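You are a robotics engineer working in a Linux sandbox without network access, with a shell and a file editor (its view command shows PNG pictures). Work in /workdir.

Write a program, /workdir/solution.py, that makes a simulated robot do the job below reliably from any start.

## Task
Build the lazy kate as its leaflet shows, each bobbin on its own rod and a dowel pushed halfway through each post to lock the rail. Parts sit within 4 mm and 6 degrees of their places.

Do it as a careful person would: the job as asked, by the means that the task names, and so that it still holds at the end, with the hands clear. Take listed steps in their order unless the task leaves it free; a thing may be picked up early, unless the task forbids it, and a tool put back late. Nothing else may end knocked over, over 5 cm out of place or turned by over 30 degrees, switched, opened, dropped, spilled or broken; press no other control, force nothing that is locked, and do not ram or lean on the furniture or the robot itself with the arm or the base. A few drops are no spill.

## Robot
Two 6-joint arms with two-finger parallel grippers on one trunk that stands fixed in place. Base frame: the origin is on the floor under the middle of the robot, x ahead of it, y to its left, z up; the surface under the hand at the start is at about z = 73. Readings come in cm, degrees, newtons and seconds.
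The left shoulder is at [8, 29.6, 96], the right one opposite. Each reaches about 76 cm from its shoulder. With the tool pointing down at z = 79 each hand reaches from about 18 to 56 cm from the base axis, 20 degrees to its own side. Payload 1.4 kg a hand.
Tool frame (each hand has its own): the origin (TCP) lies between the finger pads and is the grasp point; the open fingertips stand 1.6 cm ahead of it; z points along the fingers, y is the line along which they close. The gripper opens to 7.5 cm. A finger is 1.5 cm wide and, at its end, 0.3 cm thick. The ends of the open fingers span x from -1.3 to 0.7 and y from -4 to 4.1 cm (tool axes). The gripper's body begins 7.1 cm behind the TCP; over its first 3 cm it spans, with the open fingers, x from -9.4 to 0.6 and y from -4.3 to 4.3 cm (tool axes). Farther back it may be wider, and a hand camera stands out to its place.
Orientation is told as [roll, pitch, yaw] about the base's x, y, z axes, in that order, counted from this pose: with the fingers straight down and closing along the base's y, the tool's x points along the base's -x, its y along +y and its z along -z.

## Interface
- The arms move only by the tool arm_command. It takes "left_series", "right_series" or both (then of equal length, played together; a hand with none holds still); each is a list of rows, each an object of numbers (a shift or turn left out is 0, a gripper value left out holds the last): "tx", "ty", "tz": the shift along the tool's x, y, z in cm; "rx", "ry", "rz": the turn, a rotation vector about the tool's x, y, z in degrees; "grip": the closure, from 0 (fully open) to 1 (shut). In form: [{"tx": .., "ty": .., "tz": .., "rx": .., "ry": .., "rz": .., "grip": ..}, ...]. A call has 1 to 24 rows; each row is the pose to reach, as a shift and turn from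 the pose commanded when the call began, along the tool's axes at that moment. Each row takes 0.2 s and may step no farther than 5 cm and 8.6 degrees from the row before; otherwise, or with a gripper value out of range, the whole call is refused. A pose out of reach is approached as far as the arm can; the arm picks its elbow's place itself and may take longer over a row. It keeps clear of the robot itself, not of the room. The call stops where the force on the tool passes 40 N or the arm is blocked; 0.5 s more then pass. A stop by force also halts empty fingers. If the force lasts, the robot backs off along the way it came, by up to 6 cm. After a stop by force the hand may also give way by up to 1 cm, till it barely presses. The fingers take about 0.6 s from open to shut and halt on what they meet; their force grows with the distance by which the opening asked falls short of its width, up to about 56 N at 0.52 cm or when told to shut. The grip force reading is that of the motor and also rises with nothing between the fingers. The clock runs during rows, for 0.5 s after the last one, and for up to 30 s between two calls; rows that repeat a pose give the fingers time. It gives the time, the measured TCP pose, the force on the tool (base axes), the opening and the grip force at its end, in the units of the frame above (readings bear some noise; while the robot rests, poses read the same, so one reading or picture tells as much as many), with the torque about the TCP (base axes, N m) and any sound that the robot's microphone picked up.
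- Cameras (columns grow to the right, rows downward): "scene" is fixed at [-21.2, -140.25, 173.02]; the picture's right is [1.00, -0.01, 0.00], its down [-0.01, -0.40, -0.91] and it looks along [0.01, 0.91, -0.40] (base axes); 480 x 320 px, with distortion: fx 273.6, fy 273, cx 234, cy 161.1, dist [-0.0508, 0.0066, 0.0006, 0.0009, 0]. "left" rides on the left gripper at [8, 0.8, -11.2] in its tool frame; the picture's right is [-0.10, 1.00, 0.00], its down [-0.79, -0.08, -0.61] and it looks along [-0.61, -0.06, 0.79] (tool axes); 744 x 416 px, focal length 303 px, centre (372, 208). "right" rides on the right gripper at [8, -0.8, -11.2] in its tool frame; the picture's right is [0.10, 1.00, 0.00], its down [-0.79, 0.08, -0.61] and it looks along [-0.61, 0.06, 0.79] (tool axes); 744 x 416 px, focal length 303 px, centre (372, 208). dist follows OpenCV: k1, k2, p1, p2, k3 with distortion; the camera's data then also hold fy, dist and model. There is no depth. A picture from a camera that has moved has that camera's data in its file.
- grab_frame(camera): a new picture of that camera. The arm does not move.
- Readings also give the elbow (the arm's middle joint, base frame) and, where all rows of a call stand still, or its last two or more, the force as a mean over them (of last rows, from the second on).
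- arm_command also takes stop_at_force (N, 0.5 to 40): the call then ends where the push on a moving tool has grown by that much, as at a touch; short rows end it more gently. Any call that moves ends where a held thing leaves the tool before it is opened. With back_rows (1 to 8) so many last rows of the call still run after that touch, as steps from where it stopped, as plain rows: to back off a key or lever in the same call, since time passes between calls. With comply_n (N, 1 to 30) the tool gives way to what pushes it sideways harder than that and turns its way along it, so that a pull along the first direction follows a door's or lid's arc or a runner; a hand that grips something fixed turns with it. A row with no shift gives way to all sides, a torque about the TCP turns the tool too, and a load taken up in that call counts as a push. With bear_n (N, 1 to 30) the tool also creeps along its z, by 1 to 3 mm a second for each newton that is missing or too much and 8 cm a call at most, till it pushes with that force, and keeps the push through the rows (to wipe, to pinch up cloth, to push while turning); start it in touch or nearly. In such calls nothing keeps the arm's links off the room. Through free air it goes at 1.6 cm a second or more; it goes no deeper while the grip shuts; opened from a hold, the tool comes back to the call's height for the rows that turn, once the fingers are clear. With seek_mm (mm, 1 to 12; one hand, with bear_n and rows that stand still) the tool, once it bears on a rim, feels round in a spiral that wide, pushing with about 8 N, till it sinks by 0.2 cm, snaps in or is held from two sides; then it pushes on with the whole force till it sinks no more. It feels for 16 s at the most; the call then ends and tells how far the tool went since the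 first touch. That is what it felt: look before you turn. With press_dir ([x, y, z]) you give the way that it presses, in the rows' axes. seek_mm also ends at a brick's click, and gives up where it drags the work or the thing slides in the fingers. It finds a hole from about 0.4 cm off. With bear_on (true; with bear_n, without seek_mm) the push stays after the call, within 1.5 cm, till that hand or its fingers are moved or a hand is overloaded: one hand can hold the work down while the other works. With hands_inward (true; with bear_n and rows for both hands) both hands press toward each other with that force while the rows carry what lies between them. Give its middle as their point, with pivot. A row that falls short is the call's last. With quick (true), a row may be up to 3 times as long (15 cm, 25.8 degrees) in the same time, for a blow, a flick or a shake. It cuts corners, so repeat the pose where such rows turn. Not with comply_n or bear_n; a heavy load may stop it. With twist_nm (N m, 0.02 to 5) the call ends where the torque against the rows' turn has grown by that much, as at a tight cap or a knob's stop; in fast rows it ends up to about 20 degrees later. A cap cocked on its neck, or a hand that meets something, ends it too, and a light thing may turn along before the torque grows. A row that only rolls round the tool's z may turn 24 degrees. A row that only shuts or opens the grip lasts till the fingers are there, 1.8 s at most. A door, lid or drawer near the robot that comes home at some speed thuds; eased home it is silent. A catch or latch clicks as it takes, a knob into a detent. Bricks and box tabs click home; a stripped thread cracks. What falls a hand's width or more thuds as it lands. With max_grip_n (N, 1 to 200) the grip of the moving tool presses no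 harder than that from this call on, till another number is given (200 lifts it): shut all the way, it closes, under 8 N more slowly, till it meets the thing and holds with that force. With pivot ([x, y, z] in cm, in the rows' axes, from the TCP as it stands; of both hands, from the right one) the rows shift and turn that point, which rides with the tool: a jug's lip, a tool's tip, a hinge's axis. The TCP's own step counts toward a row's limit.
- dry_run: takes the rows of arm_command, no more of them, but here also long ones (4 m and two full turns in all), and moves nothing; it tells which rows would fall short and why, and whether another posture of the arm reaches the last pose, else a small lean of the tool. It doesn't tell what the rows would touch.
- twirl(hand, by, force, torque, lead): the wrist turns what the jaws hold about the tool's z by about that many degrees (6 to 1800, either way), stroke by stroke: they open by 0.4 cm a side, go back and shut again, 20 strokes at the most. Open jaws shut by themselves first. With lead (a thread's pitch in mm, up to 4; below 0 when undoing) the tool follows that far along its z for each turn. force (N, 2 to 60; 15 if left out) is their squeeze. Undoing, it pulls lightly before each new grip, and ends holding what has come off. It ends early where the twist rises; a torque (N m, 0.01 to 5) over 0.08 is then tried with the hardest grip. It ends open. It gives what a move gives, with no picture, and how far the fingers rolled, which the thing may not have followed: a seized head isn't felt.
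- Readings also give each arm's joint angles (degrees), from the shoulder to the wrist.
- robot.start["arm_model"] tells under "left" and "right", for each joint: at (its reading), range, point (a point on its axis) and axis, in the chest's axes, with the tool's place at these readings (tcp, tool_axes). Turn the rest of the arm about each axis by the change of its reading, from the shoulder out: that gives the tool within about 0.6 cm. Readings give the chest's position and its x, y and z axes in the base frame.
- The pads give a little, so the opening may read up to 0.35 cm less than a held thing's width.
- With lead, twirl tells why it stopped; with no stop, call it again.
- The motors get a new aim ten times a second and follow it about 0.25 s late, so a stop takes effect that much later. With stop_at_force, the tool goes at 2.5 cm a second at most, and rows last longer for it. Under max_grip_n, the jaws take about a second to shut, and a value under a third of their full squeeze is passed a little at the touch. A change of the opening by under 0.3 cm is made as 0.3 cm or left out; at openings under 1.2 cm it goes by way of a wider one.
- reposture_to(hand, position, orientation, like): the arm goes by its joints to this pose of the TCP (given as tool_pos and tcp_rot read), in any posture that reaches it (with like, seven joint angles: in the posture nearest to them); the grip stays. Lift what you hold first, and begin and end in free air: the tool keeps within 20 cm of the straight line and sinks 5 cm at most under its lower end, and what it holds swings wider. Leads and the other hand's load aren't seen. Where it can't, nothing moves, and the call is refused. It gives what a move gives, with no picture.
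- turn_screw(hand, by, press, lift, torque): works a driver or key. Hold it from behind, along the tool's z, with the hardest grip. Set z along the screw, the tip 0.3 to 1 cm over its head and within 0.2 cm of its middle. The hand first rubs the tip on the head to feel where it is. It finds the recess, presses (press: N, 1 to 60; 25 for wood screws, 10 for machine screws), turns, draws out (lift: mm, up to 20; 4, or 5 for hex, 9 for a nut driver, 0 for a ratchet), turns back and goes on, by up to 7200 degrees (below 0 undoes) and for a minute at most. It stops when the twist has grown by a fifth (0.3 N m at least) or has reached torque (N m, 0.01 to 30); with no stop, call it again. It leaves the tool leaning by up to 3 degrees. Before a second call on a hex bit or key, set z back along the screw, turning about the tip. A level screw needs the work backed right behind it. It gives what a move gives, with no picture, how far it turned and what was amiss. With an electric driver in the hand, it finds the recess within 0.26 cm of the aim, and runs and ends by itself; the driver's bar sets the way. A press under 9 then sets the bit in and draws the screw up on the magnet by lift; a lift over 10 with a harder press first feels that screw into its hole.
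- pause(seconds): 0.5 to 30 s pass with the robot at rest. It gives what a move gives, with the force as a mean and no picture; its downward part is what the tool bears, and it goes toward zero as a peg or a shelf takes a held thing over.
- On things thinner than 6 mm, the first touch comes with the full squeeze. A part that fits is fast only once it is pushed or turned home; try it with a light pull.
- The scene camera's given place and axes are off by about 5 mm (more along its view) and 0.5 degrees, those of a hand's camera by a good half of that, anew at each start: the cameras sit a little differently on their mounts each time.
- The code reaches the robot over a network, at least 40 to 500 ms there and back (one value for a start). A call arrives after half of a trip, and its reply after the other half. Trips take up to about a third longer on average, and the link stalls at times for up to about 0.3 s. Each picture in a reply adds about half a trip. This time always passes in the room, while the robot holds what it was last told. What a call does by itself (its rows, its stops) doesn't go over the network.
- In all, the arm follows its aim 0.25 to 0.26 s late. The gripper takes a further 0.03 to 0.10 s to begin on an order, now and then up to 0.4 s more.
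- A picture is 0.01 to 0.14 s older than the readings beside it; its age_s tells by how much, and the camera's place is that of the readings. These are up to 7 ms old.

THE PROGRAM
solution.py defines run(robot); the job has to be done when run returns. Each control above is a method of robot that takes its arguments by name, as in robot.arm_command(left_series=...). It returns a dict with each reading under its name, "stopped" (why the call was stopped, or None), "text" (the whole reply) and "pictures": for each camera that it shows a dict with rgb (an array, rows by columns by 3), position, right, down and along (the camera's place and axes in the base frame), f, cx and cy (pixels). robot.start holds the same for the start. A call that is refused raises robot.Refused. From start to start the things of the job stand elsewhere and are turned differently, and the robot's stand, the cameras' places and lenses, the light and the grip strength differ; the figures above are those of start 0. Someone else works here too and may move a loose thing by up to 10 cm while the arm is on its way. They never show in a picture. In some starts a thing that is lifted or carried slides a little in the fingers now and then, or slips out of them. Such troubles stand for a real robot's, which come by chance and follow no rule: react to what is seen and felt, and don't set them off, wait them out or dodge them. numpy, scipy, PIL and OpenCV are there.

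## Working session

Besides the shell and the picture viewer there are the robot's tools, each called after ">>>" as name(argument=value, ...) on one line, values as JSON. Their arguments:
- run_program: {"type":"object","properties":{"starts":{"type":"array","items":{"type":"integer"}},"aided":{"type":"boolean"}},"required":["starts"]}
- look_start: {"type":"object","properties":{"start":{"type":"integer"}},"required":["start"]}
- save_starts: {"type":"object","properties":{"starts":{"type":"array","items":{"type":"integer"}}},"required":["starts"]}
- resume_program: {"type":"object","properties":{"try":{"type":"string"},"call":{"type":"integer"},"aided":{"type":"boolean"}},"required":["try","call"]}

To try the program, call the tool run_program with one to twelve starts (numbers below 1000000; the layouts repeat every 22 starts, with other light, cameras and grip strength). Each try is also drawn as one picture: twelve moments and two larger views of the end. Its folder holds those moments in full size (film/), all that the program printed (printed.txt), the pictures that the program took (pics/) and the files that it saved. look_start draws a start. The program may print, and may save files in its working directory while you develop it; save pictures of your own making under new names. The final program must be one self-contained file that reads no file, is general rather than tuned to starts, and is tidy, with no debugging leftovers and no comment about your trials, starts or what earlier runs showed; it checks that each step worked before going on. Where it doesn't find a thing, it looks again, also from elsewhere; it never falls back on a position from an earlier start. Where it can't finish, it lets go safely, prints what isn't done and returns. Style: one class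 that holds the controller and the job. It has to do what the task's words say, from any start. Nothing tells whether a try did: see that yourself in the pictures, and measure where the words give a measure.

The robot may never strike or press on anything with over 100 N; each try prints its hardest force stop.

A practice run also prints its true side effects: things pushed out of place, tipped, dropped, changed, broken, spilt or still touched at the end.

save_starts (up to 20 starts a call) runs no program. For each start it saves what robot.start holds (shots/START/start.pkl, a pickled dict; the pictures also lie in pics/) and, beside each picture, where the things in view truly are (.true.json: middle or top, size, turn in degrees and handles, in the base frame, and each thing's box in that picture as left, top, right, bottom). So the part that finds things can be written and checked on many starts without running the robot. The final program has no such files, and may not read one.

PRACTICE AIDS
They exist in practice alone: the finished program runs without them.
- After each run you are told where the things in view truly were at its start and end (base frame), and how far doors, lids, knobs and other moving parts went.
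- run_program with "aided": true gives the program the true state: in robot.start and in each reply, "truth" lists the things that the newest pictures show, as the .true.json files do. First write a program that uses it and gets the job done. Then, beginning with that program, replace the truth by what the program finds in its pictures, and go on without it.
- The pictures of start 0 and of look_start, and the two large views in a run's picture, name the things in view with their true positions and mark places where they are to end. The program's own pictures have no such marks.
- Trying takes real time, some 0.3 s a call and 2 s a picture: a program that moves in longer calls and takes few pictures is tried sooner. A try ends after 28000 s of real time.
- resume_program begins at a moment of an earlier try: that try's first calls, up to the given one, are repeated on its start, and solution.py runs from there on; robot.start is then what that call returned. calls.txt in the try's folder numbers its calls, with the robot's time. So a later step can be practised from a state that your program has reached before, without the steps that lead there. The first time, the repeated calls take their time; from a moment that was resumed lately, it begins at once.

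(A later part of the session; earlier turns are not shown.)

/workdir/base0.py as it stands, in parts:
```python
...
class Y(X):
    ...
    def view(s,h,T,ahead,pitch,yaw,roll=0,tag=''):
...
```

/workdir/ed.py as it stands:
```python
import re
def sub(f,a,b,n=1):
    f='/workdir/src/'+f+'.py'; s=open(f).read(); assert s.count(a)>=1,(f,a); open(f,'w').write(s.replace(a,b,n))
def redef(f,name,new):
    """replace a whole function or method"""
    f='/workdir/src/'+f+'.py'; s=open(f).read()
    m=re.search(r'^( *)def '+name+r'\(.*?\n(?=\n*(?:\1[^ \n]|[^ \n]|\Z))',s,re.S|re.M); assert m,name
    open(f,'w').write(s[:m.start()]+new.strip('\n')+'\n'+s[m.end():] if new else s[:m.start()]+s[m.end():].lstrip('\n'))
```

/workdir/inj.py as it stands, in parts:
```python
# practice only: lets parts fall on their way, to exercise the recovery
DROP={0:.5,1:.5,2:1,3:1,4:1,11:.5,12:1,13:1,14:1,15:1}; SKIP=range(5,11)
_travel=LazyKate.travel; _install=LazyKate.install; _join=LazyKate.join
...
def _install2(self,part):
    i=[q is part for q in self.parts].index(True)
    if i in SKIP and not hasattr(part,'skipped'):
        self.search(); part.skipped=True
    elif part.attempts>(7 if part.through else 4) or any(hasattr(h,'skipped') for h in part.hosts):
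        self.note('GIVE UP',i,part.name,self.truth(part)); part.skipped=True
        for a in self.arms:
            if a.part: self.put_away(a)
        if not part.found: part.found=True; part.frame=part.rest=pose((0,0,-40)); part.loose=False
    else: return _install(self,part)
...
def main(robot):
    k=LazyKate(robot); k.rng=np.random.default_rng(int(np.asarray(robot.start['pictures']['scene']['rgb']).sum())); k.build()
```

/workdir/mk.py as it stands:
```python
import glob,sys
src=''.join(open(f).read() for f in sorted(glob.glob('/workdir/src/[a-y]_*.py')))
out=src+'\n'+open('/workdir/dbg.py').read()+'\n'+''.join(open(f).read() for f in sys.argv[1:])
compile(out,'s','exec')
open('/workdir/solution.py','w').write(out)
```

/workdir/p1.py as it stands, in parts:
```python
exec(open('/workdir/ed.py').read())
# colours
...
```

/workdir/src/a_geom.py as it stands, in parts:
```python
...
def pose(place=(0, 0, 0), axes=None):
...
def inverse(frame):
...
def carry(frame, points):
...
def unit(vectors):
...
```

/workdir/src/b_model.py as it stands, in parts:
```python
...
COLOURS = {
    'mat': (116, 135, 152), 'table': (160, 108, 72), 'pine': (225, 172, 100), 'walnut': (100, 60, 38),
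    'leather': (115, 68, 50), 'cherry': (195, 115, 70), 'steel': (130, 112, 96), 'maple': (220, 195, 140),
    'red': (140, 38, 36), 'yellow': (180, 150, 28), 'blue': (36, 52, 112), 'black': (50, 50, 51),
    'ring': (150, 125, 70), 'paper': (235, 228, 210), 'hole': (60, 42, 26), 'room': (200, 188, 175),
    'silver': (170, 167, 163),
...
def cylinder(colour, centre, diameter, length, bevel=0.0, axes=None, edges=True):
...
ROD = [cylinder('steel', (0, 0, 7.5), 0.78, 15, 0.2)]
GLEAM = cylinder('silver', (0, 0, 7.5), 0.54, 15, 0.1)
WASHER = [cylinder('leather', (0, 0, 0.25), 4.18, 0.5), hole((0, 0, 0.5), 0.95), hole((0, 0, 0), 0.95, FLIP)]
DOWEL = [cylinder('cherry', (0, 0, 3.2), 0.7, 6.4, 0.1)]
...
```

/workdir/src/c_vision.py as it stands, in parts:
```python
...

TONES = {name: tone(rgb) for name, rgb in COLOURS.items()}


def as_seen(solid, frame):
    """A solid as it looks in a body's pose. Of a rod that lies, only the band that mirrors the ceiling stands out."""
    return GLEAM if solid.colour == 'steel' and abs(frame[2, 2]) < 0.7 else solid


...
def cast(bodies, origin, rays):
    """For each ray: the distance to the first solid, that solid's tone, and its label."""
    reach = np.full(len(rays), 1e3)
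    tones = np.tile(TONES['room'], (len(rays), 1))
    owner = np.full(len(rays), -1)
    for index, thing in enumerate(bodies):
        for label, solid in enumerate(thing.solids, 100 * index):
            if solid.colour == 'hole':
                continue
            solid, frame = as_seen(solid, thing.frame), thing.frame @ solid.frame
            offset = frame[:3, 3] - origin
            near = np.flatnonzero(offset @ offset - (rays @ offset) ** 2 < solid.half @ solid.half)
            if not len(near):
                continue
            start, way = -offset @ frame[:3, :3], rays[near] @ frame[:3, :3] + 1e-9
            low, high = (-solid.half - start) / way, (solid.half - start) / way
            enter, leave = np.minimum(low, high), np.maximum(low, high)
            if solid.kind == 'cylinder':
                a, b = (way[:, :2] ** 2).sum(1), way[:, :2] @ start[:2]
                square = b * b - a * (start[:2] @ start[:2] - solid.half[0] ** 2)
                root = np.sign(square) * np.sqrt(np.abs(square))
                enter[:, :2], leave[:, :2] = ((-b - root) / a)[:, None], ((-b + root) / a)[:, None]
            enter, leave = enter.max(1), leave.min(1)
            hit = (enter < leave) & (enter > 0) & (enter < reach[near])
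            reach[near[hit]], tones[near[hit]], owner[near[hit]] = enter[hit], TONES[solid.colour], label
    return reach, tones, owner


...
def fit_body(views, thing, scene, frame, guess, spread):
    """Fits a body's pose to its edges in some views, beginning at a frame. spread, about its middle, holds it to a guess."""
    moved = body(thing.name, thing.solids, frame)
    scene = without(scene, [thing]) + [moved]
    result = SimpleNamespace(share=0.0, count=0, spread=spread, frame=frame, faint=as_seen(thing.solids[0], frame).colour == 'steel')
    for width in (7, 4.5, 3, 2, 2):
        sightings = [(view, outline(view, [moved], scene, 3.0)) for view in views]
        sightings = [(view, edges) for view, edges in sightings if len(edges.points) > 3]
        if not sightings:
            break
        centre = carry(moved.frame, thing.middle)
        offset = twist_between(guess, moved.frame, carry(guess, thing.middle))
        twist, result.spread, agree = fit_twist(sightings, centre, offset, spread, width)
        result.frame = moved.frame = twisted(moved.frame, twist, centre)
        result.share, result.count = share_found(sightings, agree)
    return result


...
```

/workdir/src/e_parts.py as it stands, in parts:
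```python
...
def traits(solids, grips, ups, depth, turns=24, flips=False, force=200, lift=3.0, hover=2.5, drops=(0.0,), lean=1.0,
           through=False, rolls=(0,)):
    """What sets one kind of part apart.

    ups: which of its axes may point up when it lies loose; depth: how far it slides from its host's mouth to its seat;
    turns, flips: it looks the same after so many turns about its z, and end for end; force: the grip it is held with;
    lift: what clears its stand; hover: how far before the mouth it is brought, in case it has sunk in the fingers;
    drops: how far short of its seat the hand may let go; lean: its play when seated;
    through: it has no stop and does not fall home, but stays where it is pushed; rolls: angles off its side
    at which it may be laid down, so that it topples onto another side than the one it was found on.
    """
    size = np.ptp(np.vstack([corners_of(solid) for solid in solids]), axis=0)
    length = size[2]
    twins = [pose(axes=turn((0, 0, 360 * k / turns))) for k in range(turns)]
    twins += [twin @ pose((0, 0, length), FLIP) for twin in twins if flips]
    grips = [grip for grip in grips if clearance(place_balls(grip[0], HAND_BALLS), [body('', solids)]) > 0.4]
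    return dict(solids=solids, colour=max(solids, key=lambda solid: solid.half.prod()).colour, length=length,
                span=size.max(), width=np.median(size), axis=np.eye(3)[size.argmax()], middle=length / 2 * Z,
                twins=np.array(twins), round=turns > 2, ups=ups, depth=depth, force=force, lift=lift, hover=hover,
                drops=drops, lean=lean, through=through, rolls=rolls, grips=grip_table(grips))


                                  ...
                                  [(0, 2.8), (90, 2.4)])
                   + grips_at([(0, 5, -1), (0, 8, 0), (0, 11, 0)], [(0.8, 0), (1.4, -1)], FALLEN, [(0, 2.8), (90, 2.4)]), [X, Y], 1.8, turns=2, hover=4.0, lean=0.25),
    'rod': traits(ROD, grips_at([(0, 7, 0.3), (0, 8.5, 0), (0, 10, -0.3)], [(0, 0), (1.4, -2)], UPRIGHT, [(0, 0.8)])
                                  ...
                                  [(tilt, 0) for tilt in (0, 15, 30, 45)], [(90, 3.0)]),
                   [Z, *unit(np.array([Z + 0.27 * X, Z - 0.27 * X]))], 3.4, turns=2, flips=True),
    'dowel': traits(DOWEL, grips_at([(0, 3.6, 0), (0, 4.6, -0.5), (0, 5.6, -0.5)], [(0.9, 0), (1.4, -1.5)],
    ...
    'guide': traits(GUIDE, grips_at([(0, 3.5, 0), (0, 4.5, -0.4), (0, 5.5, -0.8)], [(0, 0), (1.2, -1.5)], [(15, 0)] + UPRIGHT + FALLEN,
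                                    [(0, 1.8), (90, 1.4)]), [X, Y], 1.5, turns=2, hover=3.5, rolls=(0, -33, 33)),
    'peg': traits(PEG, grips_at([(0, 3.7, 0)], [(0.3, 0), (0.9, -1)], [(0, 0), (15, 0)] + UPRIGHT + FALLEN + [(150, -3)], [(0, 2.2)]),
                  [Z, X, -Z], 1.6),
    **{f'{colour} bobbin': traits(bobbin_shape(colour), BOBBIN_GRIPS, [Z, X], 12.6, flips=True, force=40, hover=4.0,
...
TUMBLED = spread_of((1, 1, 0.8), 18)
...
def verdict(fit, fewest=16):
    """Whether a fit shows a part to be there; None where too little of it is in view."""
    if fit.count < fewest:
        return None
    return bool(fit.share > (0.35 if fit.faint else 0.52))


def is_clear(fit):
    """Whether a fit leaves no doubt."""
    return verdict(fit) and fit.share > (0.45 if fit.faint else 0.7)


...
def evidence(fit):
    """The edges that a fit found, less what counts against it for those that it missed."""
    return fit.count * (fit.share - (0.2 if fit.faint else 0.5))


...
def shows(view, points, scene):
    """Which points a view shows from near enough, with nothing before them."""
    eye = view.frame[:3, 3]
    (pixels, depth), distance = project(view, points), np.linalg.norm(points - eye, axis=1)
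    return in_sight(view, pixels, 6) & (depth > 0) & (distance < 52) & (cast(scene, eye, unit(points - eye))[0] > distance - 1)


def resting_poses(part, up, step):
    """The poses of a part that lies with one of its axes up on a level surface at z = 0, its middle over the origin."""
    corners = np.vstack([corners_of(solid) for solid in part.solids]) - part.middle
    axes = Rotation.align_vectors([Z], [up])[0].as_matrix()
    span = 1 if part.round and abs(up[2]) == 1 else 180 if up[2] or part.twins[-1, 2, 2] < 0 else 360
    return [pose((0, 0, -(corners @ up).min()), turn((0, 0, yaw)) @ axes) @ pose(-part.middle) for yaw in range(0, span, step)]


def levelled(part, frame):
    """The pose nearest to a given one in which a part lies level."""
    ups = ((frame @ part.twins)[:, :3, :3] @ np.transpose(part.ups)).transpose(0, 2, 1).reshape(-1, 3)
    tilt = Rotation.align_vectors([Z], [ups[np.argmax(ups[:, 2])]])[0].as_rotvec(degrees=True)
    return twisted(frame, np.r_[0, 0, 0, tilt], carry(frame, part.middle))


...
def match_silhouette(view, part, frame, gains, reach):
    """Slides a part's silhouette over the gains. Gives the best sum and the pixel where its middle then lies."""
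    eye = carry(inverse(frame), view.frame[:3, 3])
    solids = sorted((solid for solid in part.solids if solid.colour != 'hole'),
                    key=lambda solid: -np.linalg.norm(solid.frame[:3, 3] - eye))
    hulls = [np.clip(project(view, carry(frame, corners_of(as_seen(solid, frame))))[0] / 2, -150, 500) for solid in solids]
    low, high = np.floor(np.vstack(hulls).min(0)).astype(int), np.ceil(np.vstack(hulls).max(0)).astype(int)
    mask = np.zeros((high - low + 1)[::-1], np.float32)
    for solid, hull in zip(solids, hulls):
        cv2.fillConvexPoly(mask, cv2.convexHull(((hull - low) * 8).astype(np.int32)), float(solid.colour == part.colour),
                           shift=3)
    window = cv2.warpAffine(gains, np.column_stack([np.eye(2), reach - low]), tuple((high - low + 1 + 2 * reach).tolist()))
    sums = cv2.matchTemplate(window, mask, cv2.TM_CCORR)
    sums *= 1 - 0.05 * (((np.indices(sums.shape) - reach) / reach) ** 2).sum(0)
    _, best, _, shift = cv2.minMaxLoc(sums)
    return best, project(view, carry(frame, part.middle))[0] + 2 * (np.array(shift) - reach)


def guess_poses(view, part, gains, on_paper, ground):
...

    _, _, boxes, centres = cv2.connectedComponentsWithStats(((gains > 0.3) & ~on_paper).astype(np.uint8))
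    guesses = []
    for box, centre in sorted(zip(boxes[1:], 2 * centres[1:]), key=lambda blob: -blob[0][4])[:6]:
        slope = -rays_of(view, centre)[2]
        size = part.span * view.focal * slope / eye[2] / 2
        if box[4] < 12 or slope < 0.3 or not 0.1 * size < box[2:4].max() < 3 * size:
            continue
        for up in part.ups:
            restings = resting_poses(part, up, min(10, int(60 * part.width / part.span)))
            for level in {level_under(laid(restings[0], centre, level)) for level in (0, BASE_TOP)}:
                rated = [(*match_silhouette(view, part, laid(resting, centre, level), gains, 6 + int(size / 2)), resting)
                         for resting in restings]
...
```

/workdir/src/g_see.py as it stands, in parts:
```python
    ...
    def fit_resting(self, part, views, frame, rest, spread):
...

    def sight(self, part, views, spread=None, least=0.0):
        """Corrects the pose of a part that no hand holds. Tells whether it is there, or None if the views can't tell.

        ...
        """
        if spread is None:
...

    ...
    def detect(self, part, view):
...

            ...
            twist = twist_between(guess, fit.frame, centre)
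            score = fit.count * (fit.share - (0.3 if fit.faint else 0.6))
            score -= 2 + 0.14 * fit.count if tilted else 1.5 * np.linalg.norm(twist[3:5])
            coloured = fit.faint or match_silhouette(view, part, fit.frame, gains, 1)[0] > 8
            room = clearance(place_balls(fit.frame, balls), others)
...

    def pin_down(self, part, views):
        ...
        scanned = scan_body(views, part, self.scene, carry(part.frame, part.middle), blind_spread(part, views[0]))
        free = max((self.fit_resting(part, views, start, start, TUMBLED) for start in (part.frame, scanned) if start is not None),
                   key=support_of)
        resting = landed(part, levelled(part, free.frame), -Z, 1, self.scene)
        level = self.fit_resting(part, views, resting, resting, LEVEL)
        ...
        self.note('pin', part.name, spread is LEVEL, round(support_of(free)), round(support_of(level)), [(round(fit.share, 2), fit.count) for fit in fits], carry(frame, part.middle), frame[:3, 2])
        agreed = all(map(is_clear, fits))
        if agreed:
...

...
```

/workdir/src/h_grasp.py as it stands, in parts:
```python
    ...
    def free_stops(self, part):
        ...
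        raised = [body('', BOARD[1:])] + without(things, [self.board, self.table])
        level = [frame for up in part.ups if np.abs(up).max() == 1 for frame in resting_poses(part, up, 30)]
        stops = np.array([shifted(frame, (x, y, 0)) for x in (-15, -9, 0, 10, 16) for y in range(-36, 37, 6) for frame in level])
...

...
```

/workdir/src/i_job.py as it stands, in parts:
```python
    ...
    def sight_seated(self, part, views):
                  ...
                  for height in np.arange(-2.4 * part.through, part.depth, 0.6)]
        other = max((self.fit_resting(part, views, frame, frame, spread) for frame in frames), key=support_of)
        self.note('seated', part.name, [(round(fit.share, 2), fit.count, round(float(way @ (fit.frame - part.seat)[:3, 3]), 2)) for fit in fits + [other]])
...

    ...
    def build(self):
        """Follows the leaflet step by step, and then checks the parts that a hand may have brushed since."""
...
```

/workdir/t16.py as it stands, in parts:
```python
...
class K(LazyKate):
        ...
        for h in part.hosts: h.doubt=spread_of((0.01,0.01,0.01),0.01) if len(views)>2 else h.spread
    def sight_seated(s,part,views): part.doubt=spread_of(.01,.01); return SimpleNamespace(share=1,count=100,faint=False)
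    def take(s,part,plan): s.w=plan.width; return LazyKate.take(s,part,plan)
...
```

```bash
cd /workdir && cat > /tmp/e4.py <<'E'
exec(open('/workdir/ed.py').read())
redef('c_vision','as_seen','''
def as_seen(solid, frame, eye):
    """A solid as it looks in a body's pose. Of a rod that lies, only the band that mirrors the ceiling stands out."""
    if solid.colour != 'steel' or abs(frame[2, 2]) > 0.7:
        return solid
    distance = np.linalg.norm(carry(frame, solid.frame[:3, 3]) - eye)
    return cylinder('silver', solid.frame[:3, 3], np.interp(distance, (20, 40), (0.7, 0.54)), 2 * solid.half[2], 0.1)
''')
sub('b_model',"GLEAM = cylinder('silver', (0, 0, 7.5), 0.54, 15, 0.1)\n","")
sub('c_vision',"""as_seen(solid, thing.frame), thing.frame @ solid.frame
            offset""","""as_seen(solid, thing.frame, origin), thing.frame @ solid.frame
            offset""")
sub('c_vision',"as_seen(solid, thing.frame), thing","as_seen(solid, thing.frame, eye), thing")
sub('c_vision',"faint=as_seen(thing.solids[0], frame).colour == 'steel')","bars=bars)")
sub('c_vision',"    result = SimpleNamespace(share=0.0, count=0, spread=spread, frame=frame","    bars = BARS.get(as_seen(thing.solids[0], frame, Z).colour, PLAIN_BARS)\n    result = SimpleNamespace(share=0.0, count=0, spread=spread, frame=frame")
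sub('c_vision',"""for name, rgb in COLOURS.items()}
""","""for name, rgb in COLOURS.items()}
# Shares of an outline from which a fit speaks for a pose, shows a part, finds one anew, and leaves no doubt.
# Steel mirrors what is near it, so less of its outline is seen.
PLAIN_BARS = SimpleNamespace(even=0.5, there=0.52, found=0.6, clear=0.7)
BARS = {'steel': SimpleNamespace(even=0.2, there=0.35, found=0.3, clear=0.45),
        'silver': SimpleNamespace(even=0.3, there=0.42, found=0.55, clear=0.62)}
""")
sub('e_parts',"fit.share > (0.35 if fit.faint else 0.52)","fit.share > fit.bars.there")
sub('e_parts',"fit.share > (0.45 if fit.faint else 0.7)","fit.share > fit.bars.clear")
sub('e_parts',"(0.2 if fit.faint else 0.5)","fit.bars.even")
sub('g_see',"(0.3 if fit.faint else 0.6)","fit.bars.found")
sub('g_see',"coloured = fit.faint or","coloured = fit.bars is BARS['steel'] or")
sub('e_parts',"    eye = carry(inverse(frame), view.frame[:3, 3])\n    solids = sorted((solid for solid in part.solids if solid.colour != 'hole'),\n                    key=lambda solid: -np.linalg.norm(solid.frame[:3, 3] - eye))",
"    eye = view.frame[:3, 3]\n    solids = sorted((solid for solid in part.solids if solid.colour != 'hole'),\n                    key=lambda solid: -np.linalg.norm(carry(frame, solid.frame[:3, 3]) - eye))")
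sub('e_parts',"as_seen(solid, frame))))","as_seen(solid, frame, eye))))")
sub('g_see',"agreed = all(map(is_clear, fits))","agreed = all(map(verdict, fits)) and np.mean([fit.share for fit in fits]) > level.bars.clear")
E
python /tmp/e4.py; sed -i 's/faint=False/bars=PLAIN_BARS/' t16.py; grep -n faint src/*.py t*.py
(timeout 560 python t43.py rod 0 > /tmp/a1.txt 2>&1 &) ; timeout 560 python t43.py rod 1 > /tmp/a2.txt 2>&1; sleep 20; cat /tmp/a1.txt /tmp/a2.txt | grep -v "True level.*err \[.0\...... *.0\..." | cut -c1-140
```

```text
45 2 228 235 tilt 90 e0 0.3 True level (88, 86, [(0.88, 83), (0.84, 70)]) err [ 0.25 -0.04  0.12] axisz 0.00
45 2 235 228 tilt 90 e0 0.1 True level (90, 91, [(0.91, 68), (0.88, 85)]) err [-0.12  0.04  0.11] axisz 0.00
45 4 524 533 tilt 90 e0 0.1 True level (72, 72, [(0.84, 81), (0.6, 88)]) err [ 0.08  0.06 -0.03] axisz 0.00
45 4 525 533 tilt 90 e0 19.4 True level (76, 69, [(0.89, 65), (0.77, 77)]) err [ -5.34 -18.65   0.4 ] axisz -0.00
46 3 302 309 tilt 90 e0 10.4 False level (43, 53, [(1.0, 76), (0.0, 0)]) err [ 4.31  9.21 -2.44] axisz 0.00
46 3 304 309 tilt 90 e0 0.4 True level (108, 103, [(0.82, 88), (0.92, 89)]) err [ 0.18 -0.08  0.04] axisz 0.01
47 2 119 128 tilt 90 e0 0.4 True level (78, 78, [(0.78, 64), (0.95, 76)]) err [0.1  0.07 0.07] axisz -0.01
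47 2 128 135 tilt 90 e0 0.3 True level (88, 87, [(0.93, 76), (0.85, 71)]) err [0.12 0.07 0.06] axisz -0.00
47 4 232 237 tilt 101 e0 3.4 True free (69, 31, [(0.57, 83), (0.71, 110)]) err [ 2.55 -1.57  0.64] axisz 0.16
47 4 234 237 tilt 101 e0 9.1 True level (81, 83, [(0.82, 108), (0.72, 72)]) err [ 7.61 -4.67  1.14] axisz -0.01
48 3 176 181 tilt 90 e0 0.1 True level (83, 70, [(1.0, 73), (0.71, 76)]) err [-0.15  0.08  0.05] axisz -0.00
49 2 134 143 tilt 90 e0 0.3 True level (76, 68, [(0.71, 75), (0.64, 118)]) err [-0.06  0.08  0.  ] axisz 0.00
49 2 136 143 tilt 90 e0 0.1 True level (89, 83, [(0.79, 82), (0.71, 119)]) err [-0.03  0.02  0.02] axisz -0.00
49 4 483 488 tilt 90 e0 3.1 True free (68, 56, [(0.7, 43), (1.0, 71)]) err [-0.04  0.06  0.2 ] axisz 0.02
49 4 486 492 tilt 90 e0 0.4 True level (98, 95, [(0.9, 73), (0.97, 76)]) err [-0.    0.11  0.08] axisz 0.00
50 3 201 189 tilt 90 e0 0.7 True free (90, 59, [(0.84, 51), (0.74, 85)]) err [ 0.12 -0.01  0.07] axisz -0.01
50 3 203 189 tilt 90 e0 0.2 True level (98, 89, [(0.95, 64), (0.91, 85)]) err [0.08 0.1  0.01] axisz 0.00
51 4 372 374 tilt 90 e0 13.8 True level (94, 94, [(0.9, 59), (0.81, 113)]) err [-13.74   0.19   0.04] axisz -0.00
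51 4 374 372 tilt 90 e0 0.3 True level (103, 105, [(0.96, 100), (0.89, 63)]) err [-0.22 -0.02  0.08] axisz 0.00
52 3 255 264 tilt 90 e0 0.2 True level (116, 111, [(0.92, 83), (0.81, 115)]) err [-0.07  0.03 -0.01] axisz -0.00
52 3 262 255 tilt 90 e0 0.4 True level (105, 130, [(0.9, 125), (0.94, 83)]) err [-0.08  0.03  0.01] axisz -0.00
53 2 108 112 tilt 90 e0 0.1 True level (91, 91, [(0.97, 76), (0.83, 75)]) err [0.02 0.09 0.03] axisz -0.00
53 2 110 112 tilt 90 e0 0.3 True level (94, 95, [(0.84, 99), (0.84, 76)]) err [ 0.17  0.08 -0.01] axisz -0.00
54 3 295 299 tilt 90 e0 0.0 True level (109, 109, [(1.0, 71), (0.9, 99)]) err [-0.13  0.09  0.12] axisz -0.00
54 3 299 313 tilt 90 e0 0.1 True level (94, 103, [(0.9, 99), (0.91, 68)]) err [-0.09  0.12  0.14] axisz -0.00
55 2 179 183 tilt 90 e0 0.4 True level (86, 88, [(0.89, 71), (0.98, 64)]) err [0.04 0.04 0.03] axisz -0.00
55 2 181 179 tilt 90 e0 0.2 True level (109, 102, [(0.88, 102), (0.89, 70)]) err [0.16 0.02 0.03] axisz -0.01
55 4 461 474 tilt 90 e0 1.3 True level (104, 101, [(0.88, 86), (0.91, 82)]) err [-0.13 -0.04  0.11] axisz -0.00
55 4 463 474 tilt 90 e0 19.8 True level (131, 131, [(0.87, 113), (0.87, 113)]) err [-19.29  -3.64   0.05] axisz 0.00
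56 3 164 170 tilt 90 e0 0.0 True level (89, 81, [(0.96, 70), (0.95, 59)]) err [0.21 0.05 0.02] axisz 0.00
56 3 166 170 tilt 90 e0 0.3 True level (91, 85, [(0.94, 71), (0.95, 62)]) err [ 0.23  0.11 -0.02] axisz 0.00
Counter({'okgood': 25, 'okbad': 5, 'nobad': 1})
45 3 492 498 tilt 90 e0 0.2 True level (80, 81, [(0.93, 72), (0.87, 68)]) err [-0.04 -0.01  0.15] axisz 0.01
45 3 496 490 tilt 90 e0 0.1 True level (106, 104, [(0.91, 87), (0.82, 98)]) err [-0.01  0.03  0.09] axisz 0.00
46 2 259 270 tilt 90 e0 0.1 True level (95, 96, [(1.0, 70), (0.97, 70)]) err [-0.08  0.07  0.08] axisz -0.00
46 2 263 273 tilt 90 e0 0.0 True level (108, 110, [(0.97, 63), (0.94, 106)]) err [-0.14  0.07  0.06] axisz 0.00
46 4 350 365 tilt 90 e0 0.2 True free (91, 76, [(0.98, 57), (0.94, 78)]) err [-0.14  0.04 -0.03] axisz 0.02
46 4 352 365 tilt 90 e0 0.2 True free (81, 31, [(0.86, 63), (0.85, 81)]) err [0.21 0.02 0.18] axisz 0.03
47 3 166 162 tilt 90 e0 13.4 True level (80, 80, [(0.83, 54), (1.0, 73)]) err [ 4.91 12.28 -2.33] axisz -0.00
47 3 170 162 tilt 90 e0 0.9 True level (75, 78, [(0.81, 72), (0.8, 80)]) err [ 0.85 -0.02  0.04] axisz 0.00
48 2 102 104 tilt 90 e0 0.1 True level (116, 122, [(1.0, 71), (0.99, 104)]) err [-0.    0.05  0.03] axisz -0.01
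48 2 104 107 tilt 90 e0 0.2 True level (148, 144, [(0.99, 104), (0.96, 111)]) err [0.04 0.04 0.04] axisz -0.01
50 2 115 125 tilt 90 e0 0.1 True level (110, 101, [(0.94, 85), (0.74, 113)]) err [ 0.22  0.03 -0.05] axisz -0.00
50 2 123 125 tilt 90 e0 0.4 True level (113, 104, [(0.84, 97), (0.73, 113)]) err [ 0.21  0.03 -0.04] axisz -0.00
50 4 226 224 tilt 85 e0 1.9 True free (72, 3, [(0.8, 69), (0.85, 71)]) err [0.01 0.12 0.05] axisz -0.07
50 4 230 224 tilt 85 e0 2.0 True free (84, 26, [(0.76, 84), (0.85, 71)]) err [-0.04  0.1   0.1 ] axisz -0.08
51 3 330 336 tilt 90 e0 8.7 True level (85, 84, [(0.95, 79), (0.96, 50)]) err [ 1.8   8.05 -2.37] axisz -0.00
51 3 334 330 tilt 90 e0 0.1 True level (64, 75, [(0.74, 58), (0.78, 80)]) err [-0.24 -0.07  0.05] axisz 0.01
52 2 207 212 tilt 90 e0 0.3 True level (107, 106, [(0.94, 84), (1.0, 75)]) err [-0.03  0.    0.12] axisz -0.00
52 2 212 207 tilt 90 e0 0.1 True level (106, 107, [(1.0, 75), (0.94, 84)]) err [-0.03 -0.    0.11] axisz -0.00
52 4 327 329 tilt 90 e0 0.8 True free (84, 37, [(0.89, 75), (1.0, 56)]) err [ 0.42 -0.05 -0.32] axisz -0.05
52 4 329 327 tilt 90 e0 0.1 True free (85, 49, [(1.0, 56), (0.89, 71)]) err [ 0.4  -0.02 -0.31] axisz -0.06
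53 3 373 381 tilt 90 e0 0.1 True level (98, 100, [(0.98, 81), (0.86, 81)]) err [-0.13  0.07  0.08] axisz 0.00
53 3 377 389 tilt 90 e0 4.7 True level (100, 106, [(0.82, 112), (0.82, 79)]) err [ 0.69 -4.74  0.01] axisz 0.00
54 2 119 123 tilt 90 e0 5.0 True level (56, 51, [(0.59, 81), (0.67, 70)]) err [-4.17  0.85  0.06] axisz 0.01
54 2 123 119 tilt 90 e0 0.2 True level (88, 84, [(0.83, 93), (0.72, 82)]) err [ 0.02 -0.02  0.09] axisz 0.01
55 3 274 268 tilt 90 e0 0.1 True level (96, 95, [(1.0, 60), (0.99, 77)]) err [-0.15  0.04  0.06] axisz -0.00
56 4 292 288 tilt 93 e0 14.0 True level (74, 74, [(0.97, 37), (0.92, 79)]) err [ 6.23 12.38 -2.26] axisz -0.00
56 4 300 290 tilt 93 e0 27.1 False free (9, 5, [(0.65, 31), (0.0, 0)]) err [11.69 24.51 -1.71] axisz -0.35
Counter({'okgood': 20, 'okbad': 6, 'nobad': 1})
```

```bash
cd /workdir && cat > /tmp/e5.py <<'E'
exec(open('/workdir/ed.py').read())
sub('e_parts',"through=False, rolls=(0,)):","through=False, rolls=(0,), odd_ups=()):")
sub('e_parts',"""    ups: which of its axes may point up when it lies loose; depth: how far it slides from its host's mouth to its seat;
""","""    ups: which of its axes may point up when it is set down, and odd_ups when it has fallen or been moved;
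    depth: how far it slides from its host's mouth to its seat;
""")
sub('e_parts',"ups=ups, depth=depth","ups=ups, all_ups=[*ups, *odd_ups], depth=depth")
sub('e_parts',"[X, Y], 1.8, turns=2, hover=4.0, lean=0.25)","\n                   [X, Y], 1.8, turns=2, hover=4.0, lean=0.25, odd_ups=[Z])")
sub('e_parts',"[Z, *unit(np.array([Z + 0.27 * X, Z - 0.27 * X]))], 3.4, turns=2, flips=True)","[Z], 3.4, turns=2, flips=True, odd_ups=unit(np.array([Z + 0.27 * X, Z - 0.27 * X])))")
sub('e_parts',"rolls=(0, -33, 33))","rolls=(0, -33, 33), odd_ups=[Z])")
sub('e_parts',"np.transpose(part.ups)","np.transpose(part.all_ups)")
sub('e_parts',"        for up in part.ups:\n","        for up in part.all_ups:\n")
sub('h_grasp',"for up in part.ups if np.abs(up).max() == 1 for","for up in part.ups for")
sub('g_see',"""        free = max((self.fit_resting(part, views, start, start, TUMBLED) for start in (part.frame, scanned) if start is not None),
                   key=support_of)
""","""        free = self.fit_any(part, views, [part.frame, scanned], TUMBLED)
        free = self.fit_any(part, views, [free.frame @ pose(part.axis * part.span * k / 10) for k in range(-3, 4)], TUMBLED)
""")
sub('g_see',"""    def sight(self,""","""    def fit_any(self, part, views, starts, spread):
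        \"\"\"The best of the fits that begin at each of some poses.\"\"\"
        return max((self.fit_resting(part, views, start, start, spread) for start in starts if start is not None), key=support_of)

    def sight(self,""")
sub('i_job',"other = max((self.fit_resting(part, views, frame, frame, spread) for frame in frames), key=support_of)","other = self.fit_any(part, views, frames, spread)")
E
python /tmp/e5.py; sed -i 's/, $/,/' src/e_parts.py
(for n in post guide peg; do timeout 500 python t43.py $n 0; done > /tmp/a1.txt 2>&1 &) ; for n in post guide peg; do timeout 500 python t43.py $n 1; done > /tmp/a2.txt 2>&1; sleep 30; cat /tmp/a1.txt /tmp/a2.txt | cut -c1-140
```

```text
46 1 130 136 tilt 0 e0 0.3 True free (65, 51, [(0.84, 49), (0.6, 131)]) err [-0.   -0.04  1.29] axisz 1.00
46 1 134 140 tilt 0 e0 0.0 False level (65, 66, [(0.67, 165), (0.32, 135)]) err [ 0.07 -0.19 -0.01] axisz 1.00
49 0 41 45 tilt 71 e0 2.6 False free (26, -4, [(0.88, 43), (0.3, 81)]) err [-0.14  0.01 -1.76] axisz -0.24
49 0 51 43 tilt 71 e0 5.2 False free (0, -9, [(0.0, 0), (0.0, 0)]) err [ 0.2  12.05 -5.51] axisz -0.05
50 0 34 36 tilt 90 e0 0.3 True level (123, 123, [(0.81, 108), (0.88, 134)]) err [ 0.03  0.04 -0.01] axisz 0.00
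50 0 36 34 tilt 90 e0 0.1 True level (122, 120, [(0.86, 134), (0.81, 108)]) err [ 0.03  0.05 -0.01] axisz 0.00
52 0 35 42 tilt 90 e0 0.3 True level (134, 132, [(0.84, 87), (0.95, 150)]) err [ 0.11  0.18 -0.05] axisz -0.00
52 0 37 42 tilt 90 e0 0.5 True level (150, 147, [(0.85, 95), (0.95, 150)]) err [ 0.11  0.16 -0.04] axisz -0.01
53 0 43 41 tilt 90 e0 0.2 True level (98, 98, [(0.99, 93), (0.93, 58)]) err [ 0.04 -0.03 -0.03] axisz 0.00
53 0 47 41 tilt 90 e0 0.1 True level (117, 115, [(0.86, 141), (0.93, 58)]) err [-0.    0.06 -0.04] axisz 0.00
54 0 36 44 tilt 90 e0 0.1 True free (69, 41, [(0.8, 118), (0.62, 187)]) err [-0.03 -0.01 -0.  ] axisz 0.00
54 0 38 36 tilt 90 e0 0.2 True level (108, 108, [(0.79, 78), (0.91, 116)]) err [-0.01 -0.03 -0.03] axisz 0.00
56 1 70 72 tilt 0 e0 0.4 True level (53, 51, [(0.93, 59), (0.57, 145)]) err [-0.06  0.1   0.03] axisz 1.00
56 1 72 77 tilt 0 e0 0.1 True level (202, 201, [(0.85, 149), (0.89, 210)]) err [ 0.02  0.01 -0.01] axisz 1.00
Counter({'okgood': 10, 'nobad': 2, 'okbad': 1, 'nogood': 1})
45 15 782 791 tilt 90 e0 0.6 False free (31, 10, [(0.87, 31), (0.47, 81)]) err [-0.14 -0.04  0.13] axisz 0.03
45 15 784 786 tilt 90 e0 0.2 True level (61, 62, [(0.95, 40), (0.98, 53)]) err [ 0.08 -0.12 -0.07] axisz -0.00
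47 15 568 570 tilt 0 e0 0.0 True level (31, 31, [(0.97, 30), (0.94, 17)]) err [ 0.   -0.01  0.02] axisz 1.00
49 15 786 804 tilt 120 e0 1.1 False free (3, -12, [(0.47, 19), (0.32, 72)]) err [-0.34 -2.19  1.56] axisz -0.32
49 15 793 802 tilt 120 e0 0.1 True free (73, -15, [(0.85, 59), (0.82, 72)]) err [0.   0.01 0.11] axisz -0.51
51 15 817 815 tilt 0 e0 0.1 True level (44, 46, [(1.0, 19), (0.98, 45)]) err [-0.08 -0.12  0.03] axisz 1.00
51 15 825 815 tilt 0 e0 0.1 True level (46, 44, [(0.95, 21), (1.0, 45)]) err [-0.09 -0.12  0.08] axisz 1.00
53 15 673 669 tilt 90 e0 28.0 False free (0, 0, [(0.0, 0), (0.0, 0)]) err [-22.08 -17.89  -6.7 ] axisz -0.35
55 15 640 644 tilt 90 e0 0.1 True level (43, 43, [(0.78, 27), (0.9, 51)]) err [-0.12 -0.   -0.03] axisz 0.00
55 15 642 649 tilt 90 e0 0.1 True level (57, 58, [(0.98, 40), (1.0, 46)]) err [-0.03 -0.05 -0.04] axisz -0.00
Counter({'okgood': 7, 'nobad': 2, 'nogood': 1})
45 14 724 728 tilt 0 e0 1.5 False free (19, -8, [(1.0, 26), (0.3, 43)]) err [-1.4  -0.5   1.95] axisz -0.23
45 14 726 728 tilt 0 e0 0.1 True level (49, 52, [(1.0, 41), (0.97, 34)]) err [-0.    0.01  0.03] axisz 1.00
47 14 535 537 tilt 78 e0 0.3 True free (40, 22, [(1.0, 28), (0.89, 37)]) err [-0.02  0.11 -0.02] axisz 0.21
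47 14 537 546 tilt 78 e0 0.1 True free (42, 22, [(0.82, 38), (0.96, 28)]) err [-0.02  0.1  -0.02] axisz 0.21
49 14 723 737 tilt 0 e0 0.5 True level (50, 49, [(0.78, 27), (0.84, 63)]) err [-0.02 -0.01  0.08] axisz 1.00
49 14 727 737 tilt 0 e0 0.1 True free (52, 40, [(0.83, 30), (0.84, 63)]) err [ 0.01 -0.04  0.07] axisz 1.00
51 14 762 764 tilt 0 e0 0.2 True level (39, 38, [(0.9, 31), (0.91, 32)]) err [-0.23 -0.09  0.07] axisz 1.00
51 14 764 772 tilt 0 e0 0.3 True level (56, 58, [(0.91, 32), (0.85, 68)]) err [-0.26 -0.08  0.13] axisz 1.00
53 14 598 607 tilt 0 e0 0.3 True level (45, 45, [(1.0, 27), (0.79, 53)]) err [-0.09 -0.02  0.06] axisz 1.00
53 14 600 607 tilt 0 e0 0.2 True level (46, 44, [(1.0, 26), (0.79, 53)]) err [-0.08 -0.03  0.04] axisz 1.00
55 14 584 586 tilt 78 e0 0.9 True free (38, 6, [(0.88, 25), (0.88, 32)]) err [-0.11 -0.03  0.06] axisz 0.23
55 14 586 591 tilt 78 e0 0.3 True free (44, 22, [(0.82, 34), (0.93, 41)]) err [-0.15  0.    0.1 ] axisz 0.17
Counter({'okgood': 11, 'nobad': 1})
46 0 34 50 tilt 87 e0 0.1 True free (91, 74, [(0.78, 45), (0.76, 148)]) err [ 0.   -0.03 -0.01] axisz 0.07
46 0 36 50 tilt 87 e0 3.0 True free (143, 106, [(0.82, 139), (0.78, 148)]) err [-0.01 -0.    0.04] axisz 0.06
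47 1 65 73 tilt 90 e0 0.2 True level (144, 144, [(0.79, 111), (0.96, 137)]) err [-0.03  0.05 -0.02] axisz 0.00
47 1 67 73 tilt 90 e0 0.1 True level (158, 157, [(0.76, 148), (0.96, 137)]) err [-0.02  0.04 -0.02] axisz 0.00
49 1 110 114 tilt 90 e0 0.6 True level (79, 80, [(0.82, 49), (0.71, 139)]) err [ 0.07 -0.   -0.03] axisz 0.00
49 1 112 114 tilt 90 e0 0.6 True level (84, 84, [(0.74, 62), (0.7, 139)]) err [ 0.08 -0.01 -0.04] axisz 0.00
51 1 67 72 tilt 90 e0 0.1 True level (149, 157, [(0.96, 123), (0.87, 150)]) err [ 0.08  0.04 -0.15] axisz -0.00
52 1 129 136 tilt 90 e0 0.6 False free (81, 49, [(0.56, 142), (0.74, 103)]) err [-0.05  0.04 -0.06] axisz 0.02
55 0 37 48 tilt 5 e0 1.7 False level (43, 42, [(0.75, 83), (0.43, 37)]) err [ 2.07  7.7  -0.22] axisz 1.00
Counter({'okgood': 7, 'nogood': 1, 'nobad': 1})
46 15 749 761 tilt 94 e0 0.4 True level (50, 47, [(0.65, 26), (0.81, 78)]) err [-0.04  0.19 -0.19] axisz 0.00
46 15 752 761 tilt 94 e0 0.3 False level (50, 49, [(0.64, 47), (0.74, 76)]) err [ 0.04 -0.01 -0.23] axisz 0.00
48 15 730 737 tilt 90 e0 0.1 True level (67, 68, [(1.0, 19), (0.99, 79)]) err [-0.06  0.06 -0.02] axisz 0.00
48 15 732 730 tilt 90 e0 0.2 False free (38, 30, [(0.68, 47), (0.71, 14)]) err [ 0.11  0.11 -0.19] axisz -0.02
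50 15 573 578 tilt 3 e0 0.2 False free (30, 23, [(0.97, 36), (0.52, 29)]) err [-0.35 -0.09  0.38] axisz 1.00
50 15 575 580 tilt 3 e0 0.1 True free (40, 30, [(1.0, 22), (1.0, 35)]) err [-0.06 -0.03  0.08] axisz 1.00
52 15 799 808 tilt 90 e0 0.1 True level (75, 74, [(1.0, 25), (1.0, 81)]) err [-0.18 -0.   -0.04] axisz -0.00
52 15 801 799 tilt 90 e0 0.2 True level (44, 43, [(0.93, 41), (1.0, 25)]) err [-0.21 -0.07 -0.01] axisz 0.00
54 15 1051 1059 tilt 90 e0 0.5 True level (54, 52, [(0.71, 42), (0.73, 82)]) err [0.17 0.12 0.02] axisz -0.00
54 15 1053 1059 tilt 90 e0 0.4 True level (73, 72, [(0.92, 49), (0.82, 82)]) err [-0.15  0.04  0.  ] axisz -0.00
Counter({'okgood': 7, 'nogood': 3})
46 14 696 700 tilt 78 e0 0.1 True free (40, 29, [(1.0, 25), (1.0, 33)]) err [ 0.08 -0.01  0.01] axisz 0.21
46 14 698 700 tilt 78 e0 0.1 True free (48, 36, [(0.97, 36), (1.0, 33)]) err [ 0.08 -0.01  0.02] axisz 0.21
50 14 511 528 tilt 78 e0 0.5 True free (43, 22, [(0.76, 25), (0.79, 63)]) err [-0.03  0.03 -0.  ] axisz 0.23
50 14 517 521 tilt 78 e0 0.1 True free (36, 14, [(0.62, 32), (1.0, 34)]) err [-0.05  0.06  0.06] axisz 0.21
52 14 745 754 tilt 0 e0 0.1 True level (63, 62, [(0.75, 36), (0.96, 70)]) err [-0.04  0.08  0.08] axisz 1.00
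52 14 747 754 tilt 0 e0 0.1 True level (69, 67, [(0.8, 40), (0.93, 70)]) err [-0.06  0.07  0.08] axisz 1.00
56 14 554 562 tilt 0 e0 0.2 True free (49, -5, [(1.0, 29), (0.81, 58)]) err [0.02 0.05 0.1 ] axisz 1.00
56 14 555 562 tilt 0 e0 0.2 True free (50, -6, [(1.0, 31), (0.8, 56)]) err [0.02 0.05 0.1 ] axisz 1.00
Counter({'okgood': 8})
```

```bash
cd /workdir && cat > /tmp/e6.py <<'E'
exec(open('/workdir/ed.py').read())
sub('e_parts',"[Z, X, -Z], 1.6)","[Z, X, -Z], 1.6, odd_ups=[unit(X + 0.21 * Z)])")
sub('e_parts',"180 if up[2] or part","180 if abs(up[2]) > 0.9 or part")
s=open('/workdir/inj.py').read()
s=s.replace("DROP={0:.5,1:.5,2:1,3:1,4:1,11:.5,12:1,13:1,14:1,15:1}; SKIP=range(5,11)","DROP={}; SKIP=()")
s=s.replace("; k.build()","\n    for g,p in (((0,1),.4),((2,3,4),1),((5,6,7),1),((8,9,10),1),((11,),.3),((15,),1)): DROP[int(k.rng.choice(g))]=p\n    k.build()")
s=s.replace("part.attempts>(7 if part.through else 4)","part.attempts>(7 if part.through else 6)")
open('/workdir/inj.py','w').write(s)
E
python /tmp/e6.py; python mk.py inj.py; timeout 200 python t16.py 3 7 | cut -c1-300; cat t34.py; cp -r src src_028
```

```text
The lazy kate is built.
3 | rows | 2104 | calls | 216 | looks | 301 | cpu 6 | rod ('route', 'left', 60, 52.0, 3) | was z1.2 t25 d6 | was z1.2 t25 d5 | was z1.2 t15 d5 | yel z7.8 t55 d0.1 | blu z7.8 t45 d2.0 | red z7.8 t55 d2.0 | dowel ('TROUBLE', RuntimeError('the dowel does not sit right')) | dowel ('TROUBLE', RuntimeErro
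The lazy kate is built.
7 | rows | 2132 | calls | 216 | looks | 301 | cpu 6 | rod ('route', 'left', 60, 50.7, 3) | was z1.1 t35 d7 | was z1.2 t25 d5 | was z1.2 t15 d5 | yellow bobbin ('route', 'left', 60, 51.2, 2) | yel z7.8 t65 d0.1 | yellow bobbin ('route', 'left', 120, 16.0, 4) | blu z7.8 t35 d2.0 | red z7.8 t45 d2.0 | 
# outcome of each injected drop
import re,glob,sys,pickle,numpy as np,os
np.set_printoptions(precision=1,suppress=True)
KEY={'rod':'steel','post':'post','rail':'top rail','peg':'tension peg','dowel':'dowel','guide':'guide','washer':'washer'}
for d in sorted(glob.glob(f'runs/{sys.argv[1]}_*')):
    L=open(d+'/notes.txt').read().split('\n'); S=pickle.load(open(d+'/states.pkl','rb'))
    g=[t['centre'] for s_ in S[:6] for t in s_['truth'] or [] if 'dowel' in t['name']]; K=np.array((g[0][0]+12.5,max(c[1] for c in g)+24,73.9))
    for i,l in enumerate(L):
        m=re.match(r'\[(\d+)\] DROP (\d+) (\w+) (.*)',l)
        if not m: continue
        j=next((j for j in range(i,len(L)) if 'STEP' in L[j]),len(L)-2); seg=L[i:j]; n1=int(re.match(r'\[(\d+)',L[j])[1])
        tr=[x.split('TROUBLE ')[1].replace('the '+m[3],'').strip() for x in seg if 'TROUBLE' in x][1:]
        tr=[x for x in tr if not (m[3]=='dowel' and 'sit right' in x)]
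        n0=int(m[1]); before=[np.array(t['centre']) for s in S if s['n']<n0 for t in s['truth'] or [] if KEY.get(m[3],m[3]) in t['name']]
        new=[(np.array(t['centre'])-K,t['yaw'],t['tilt']) for s in S if n0<s['n']<n1 for t in s['truth'] or [] if KEY.get(m[3],m[3]) in t['name'] and min(np.linalg.norm(before-np.array(t['centre']),axis=1))>1.5]
        w=new[0] if new else None
        print(d[-7:],f'{n0}-{n1}',m[3],'h%.0f'%float(m[4].strip('[] ').split()[2]),w and '%s y%d t%d'%w,'GAVE UP' if any('GIVE UP' in x for x in seg) else 'ok',list(dict.fromkeys(tr)))
```

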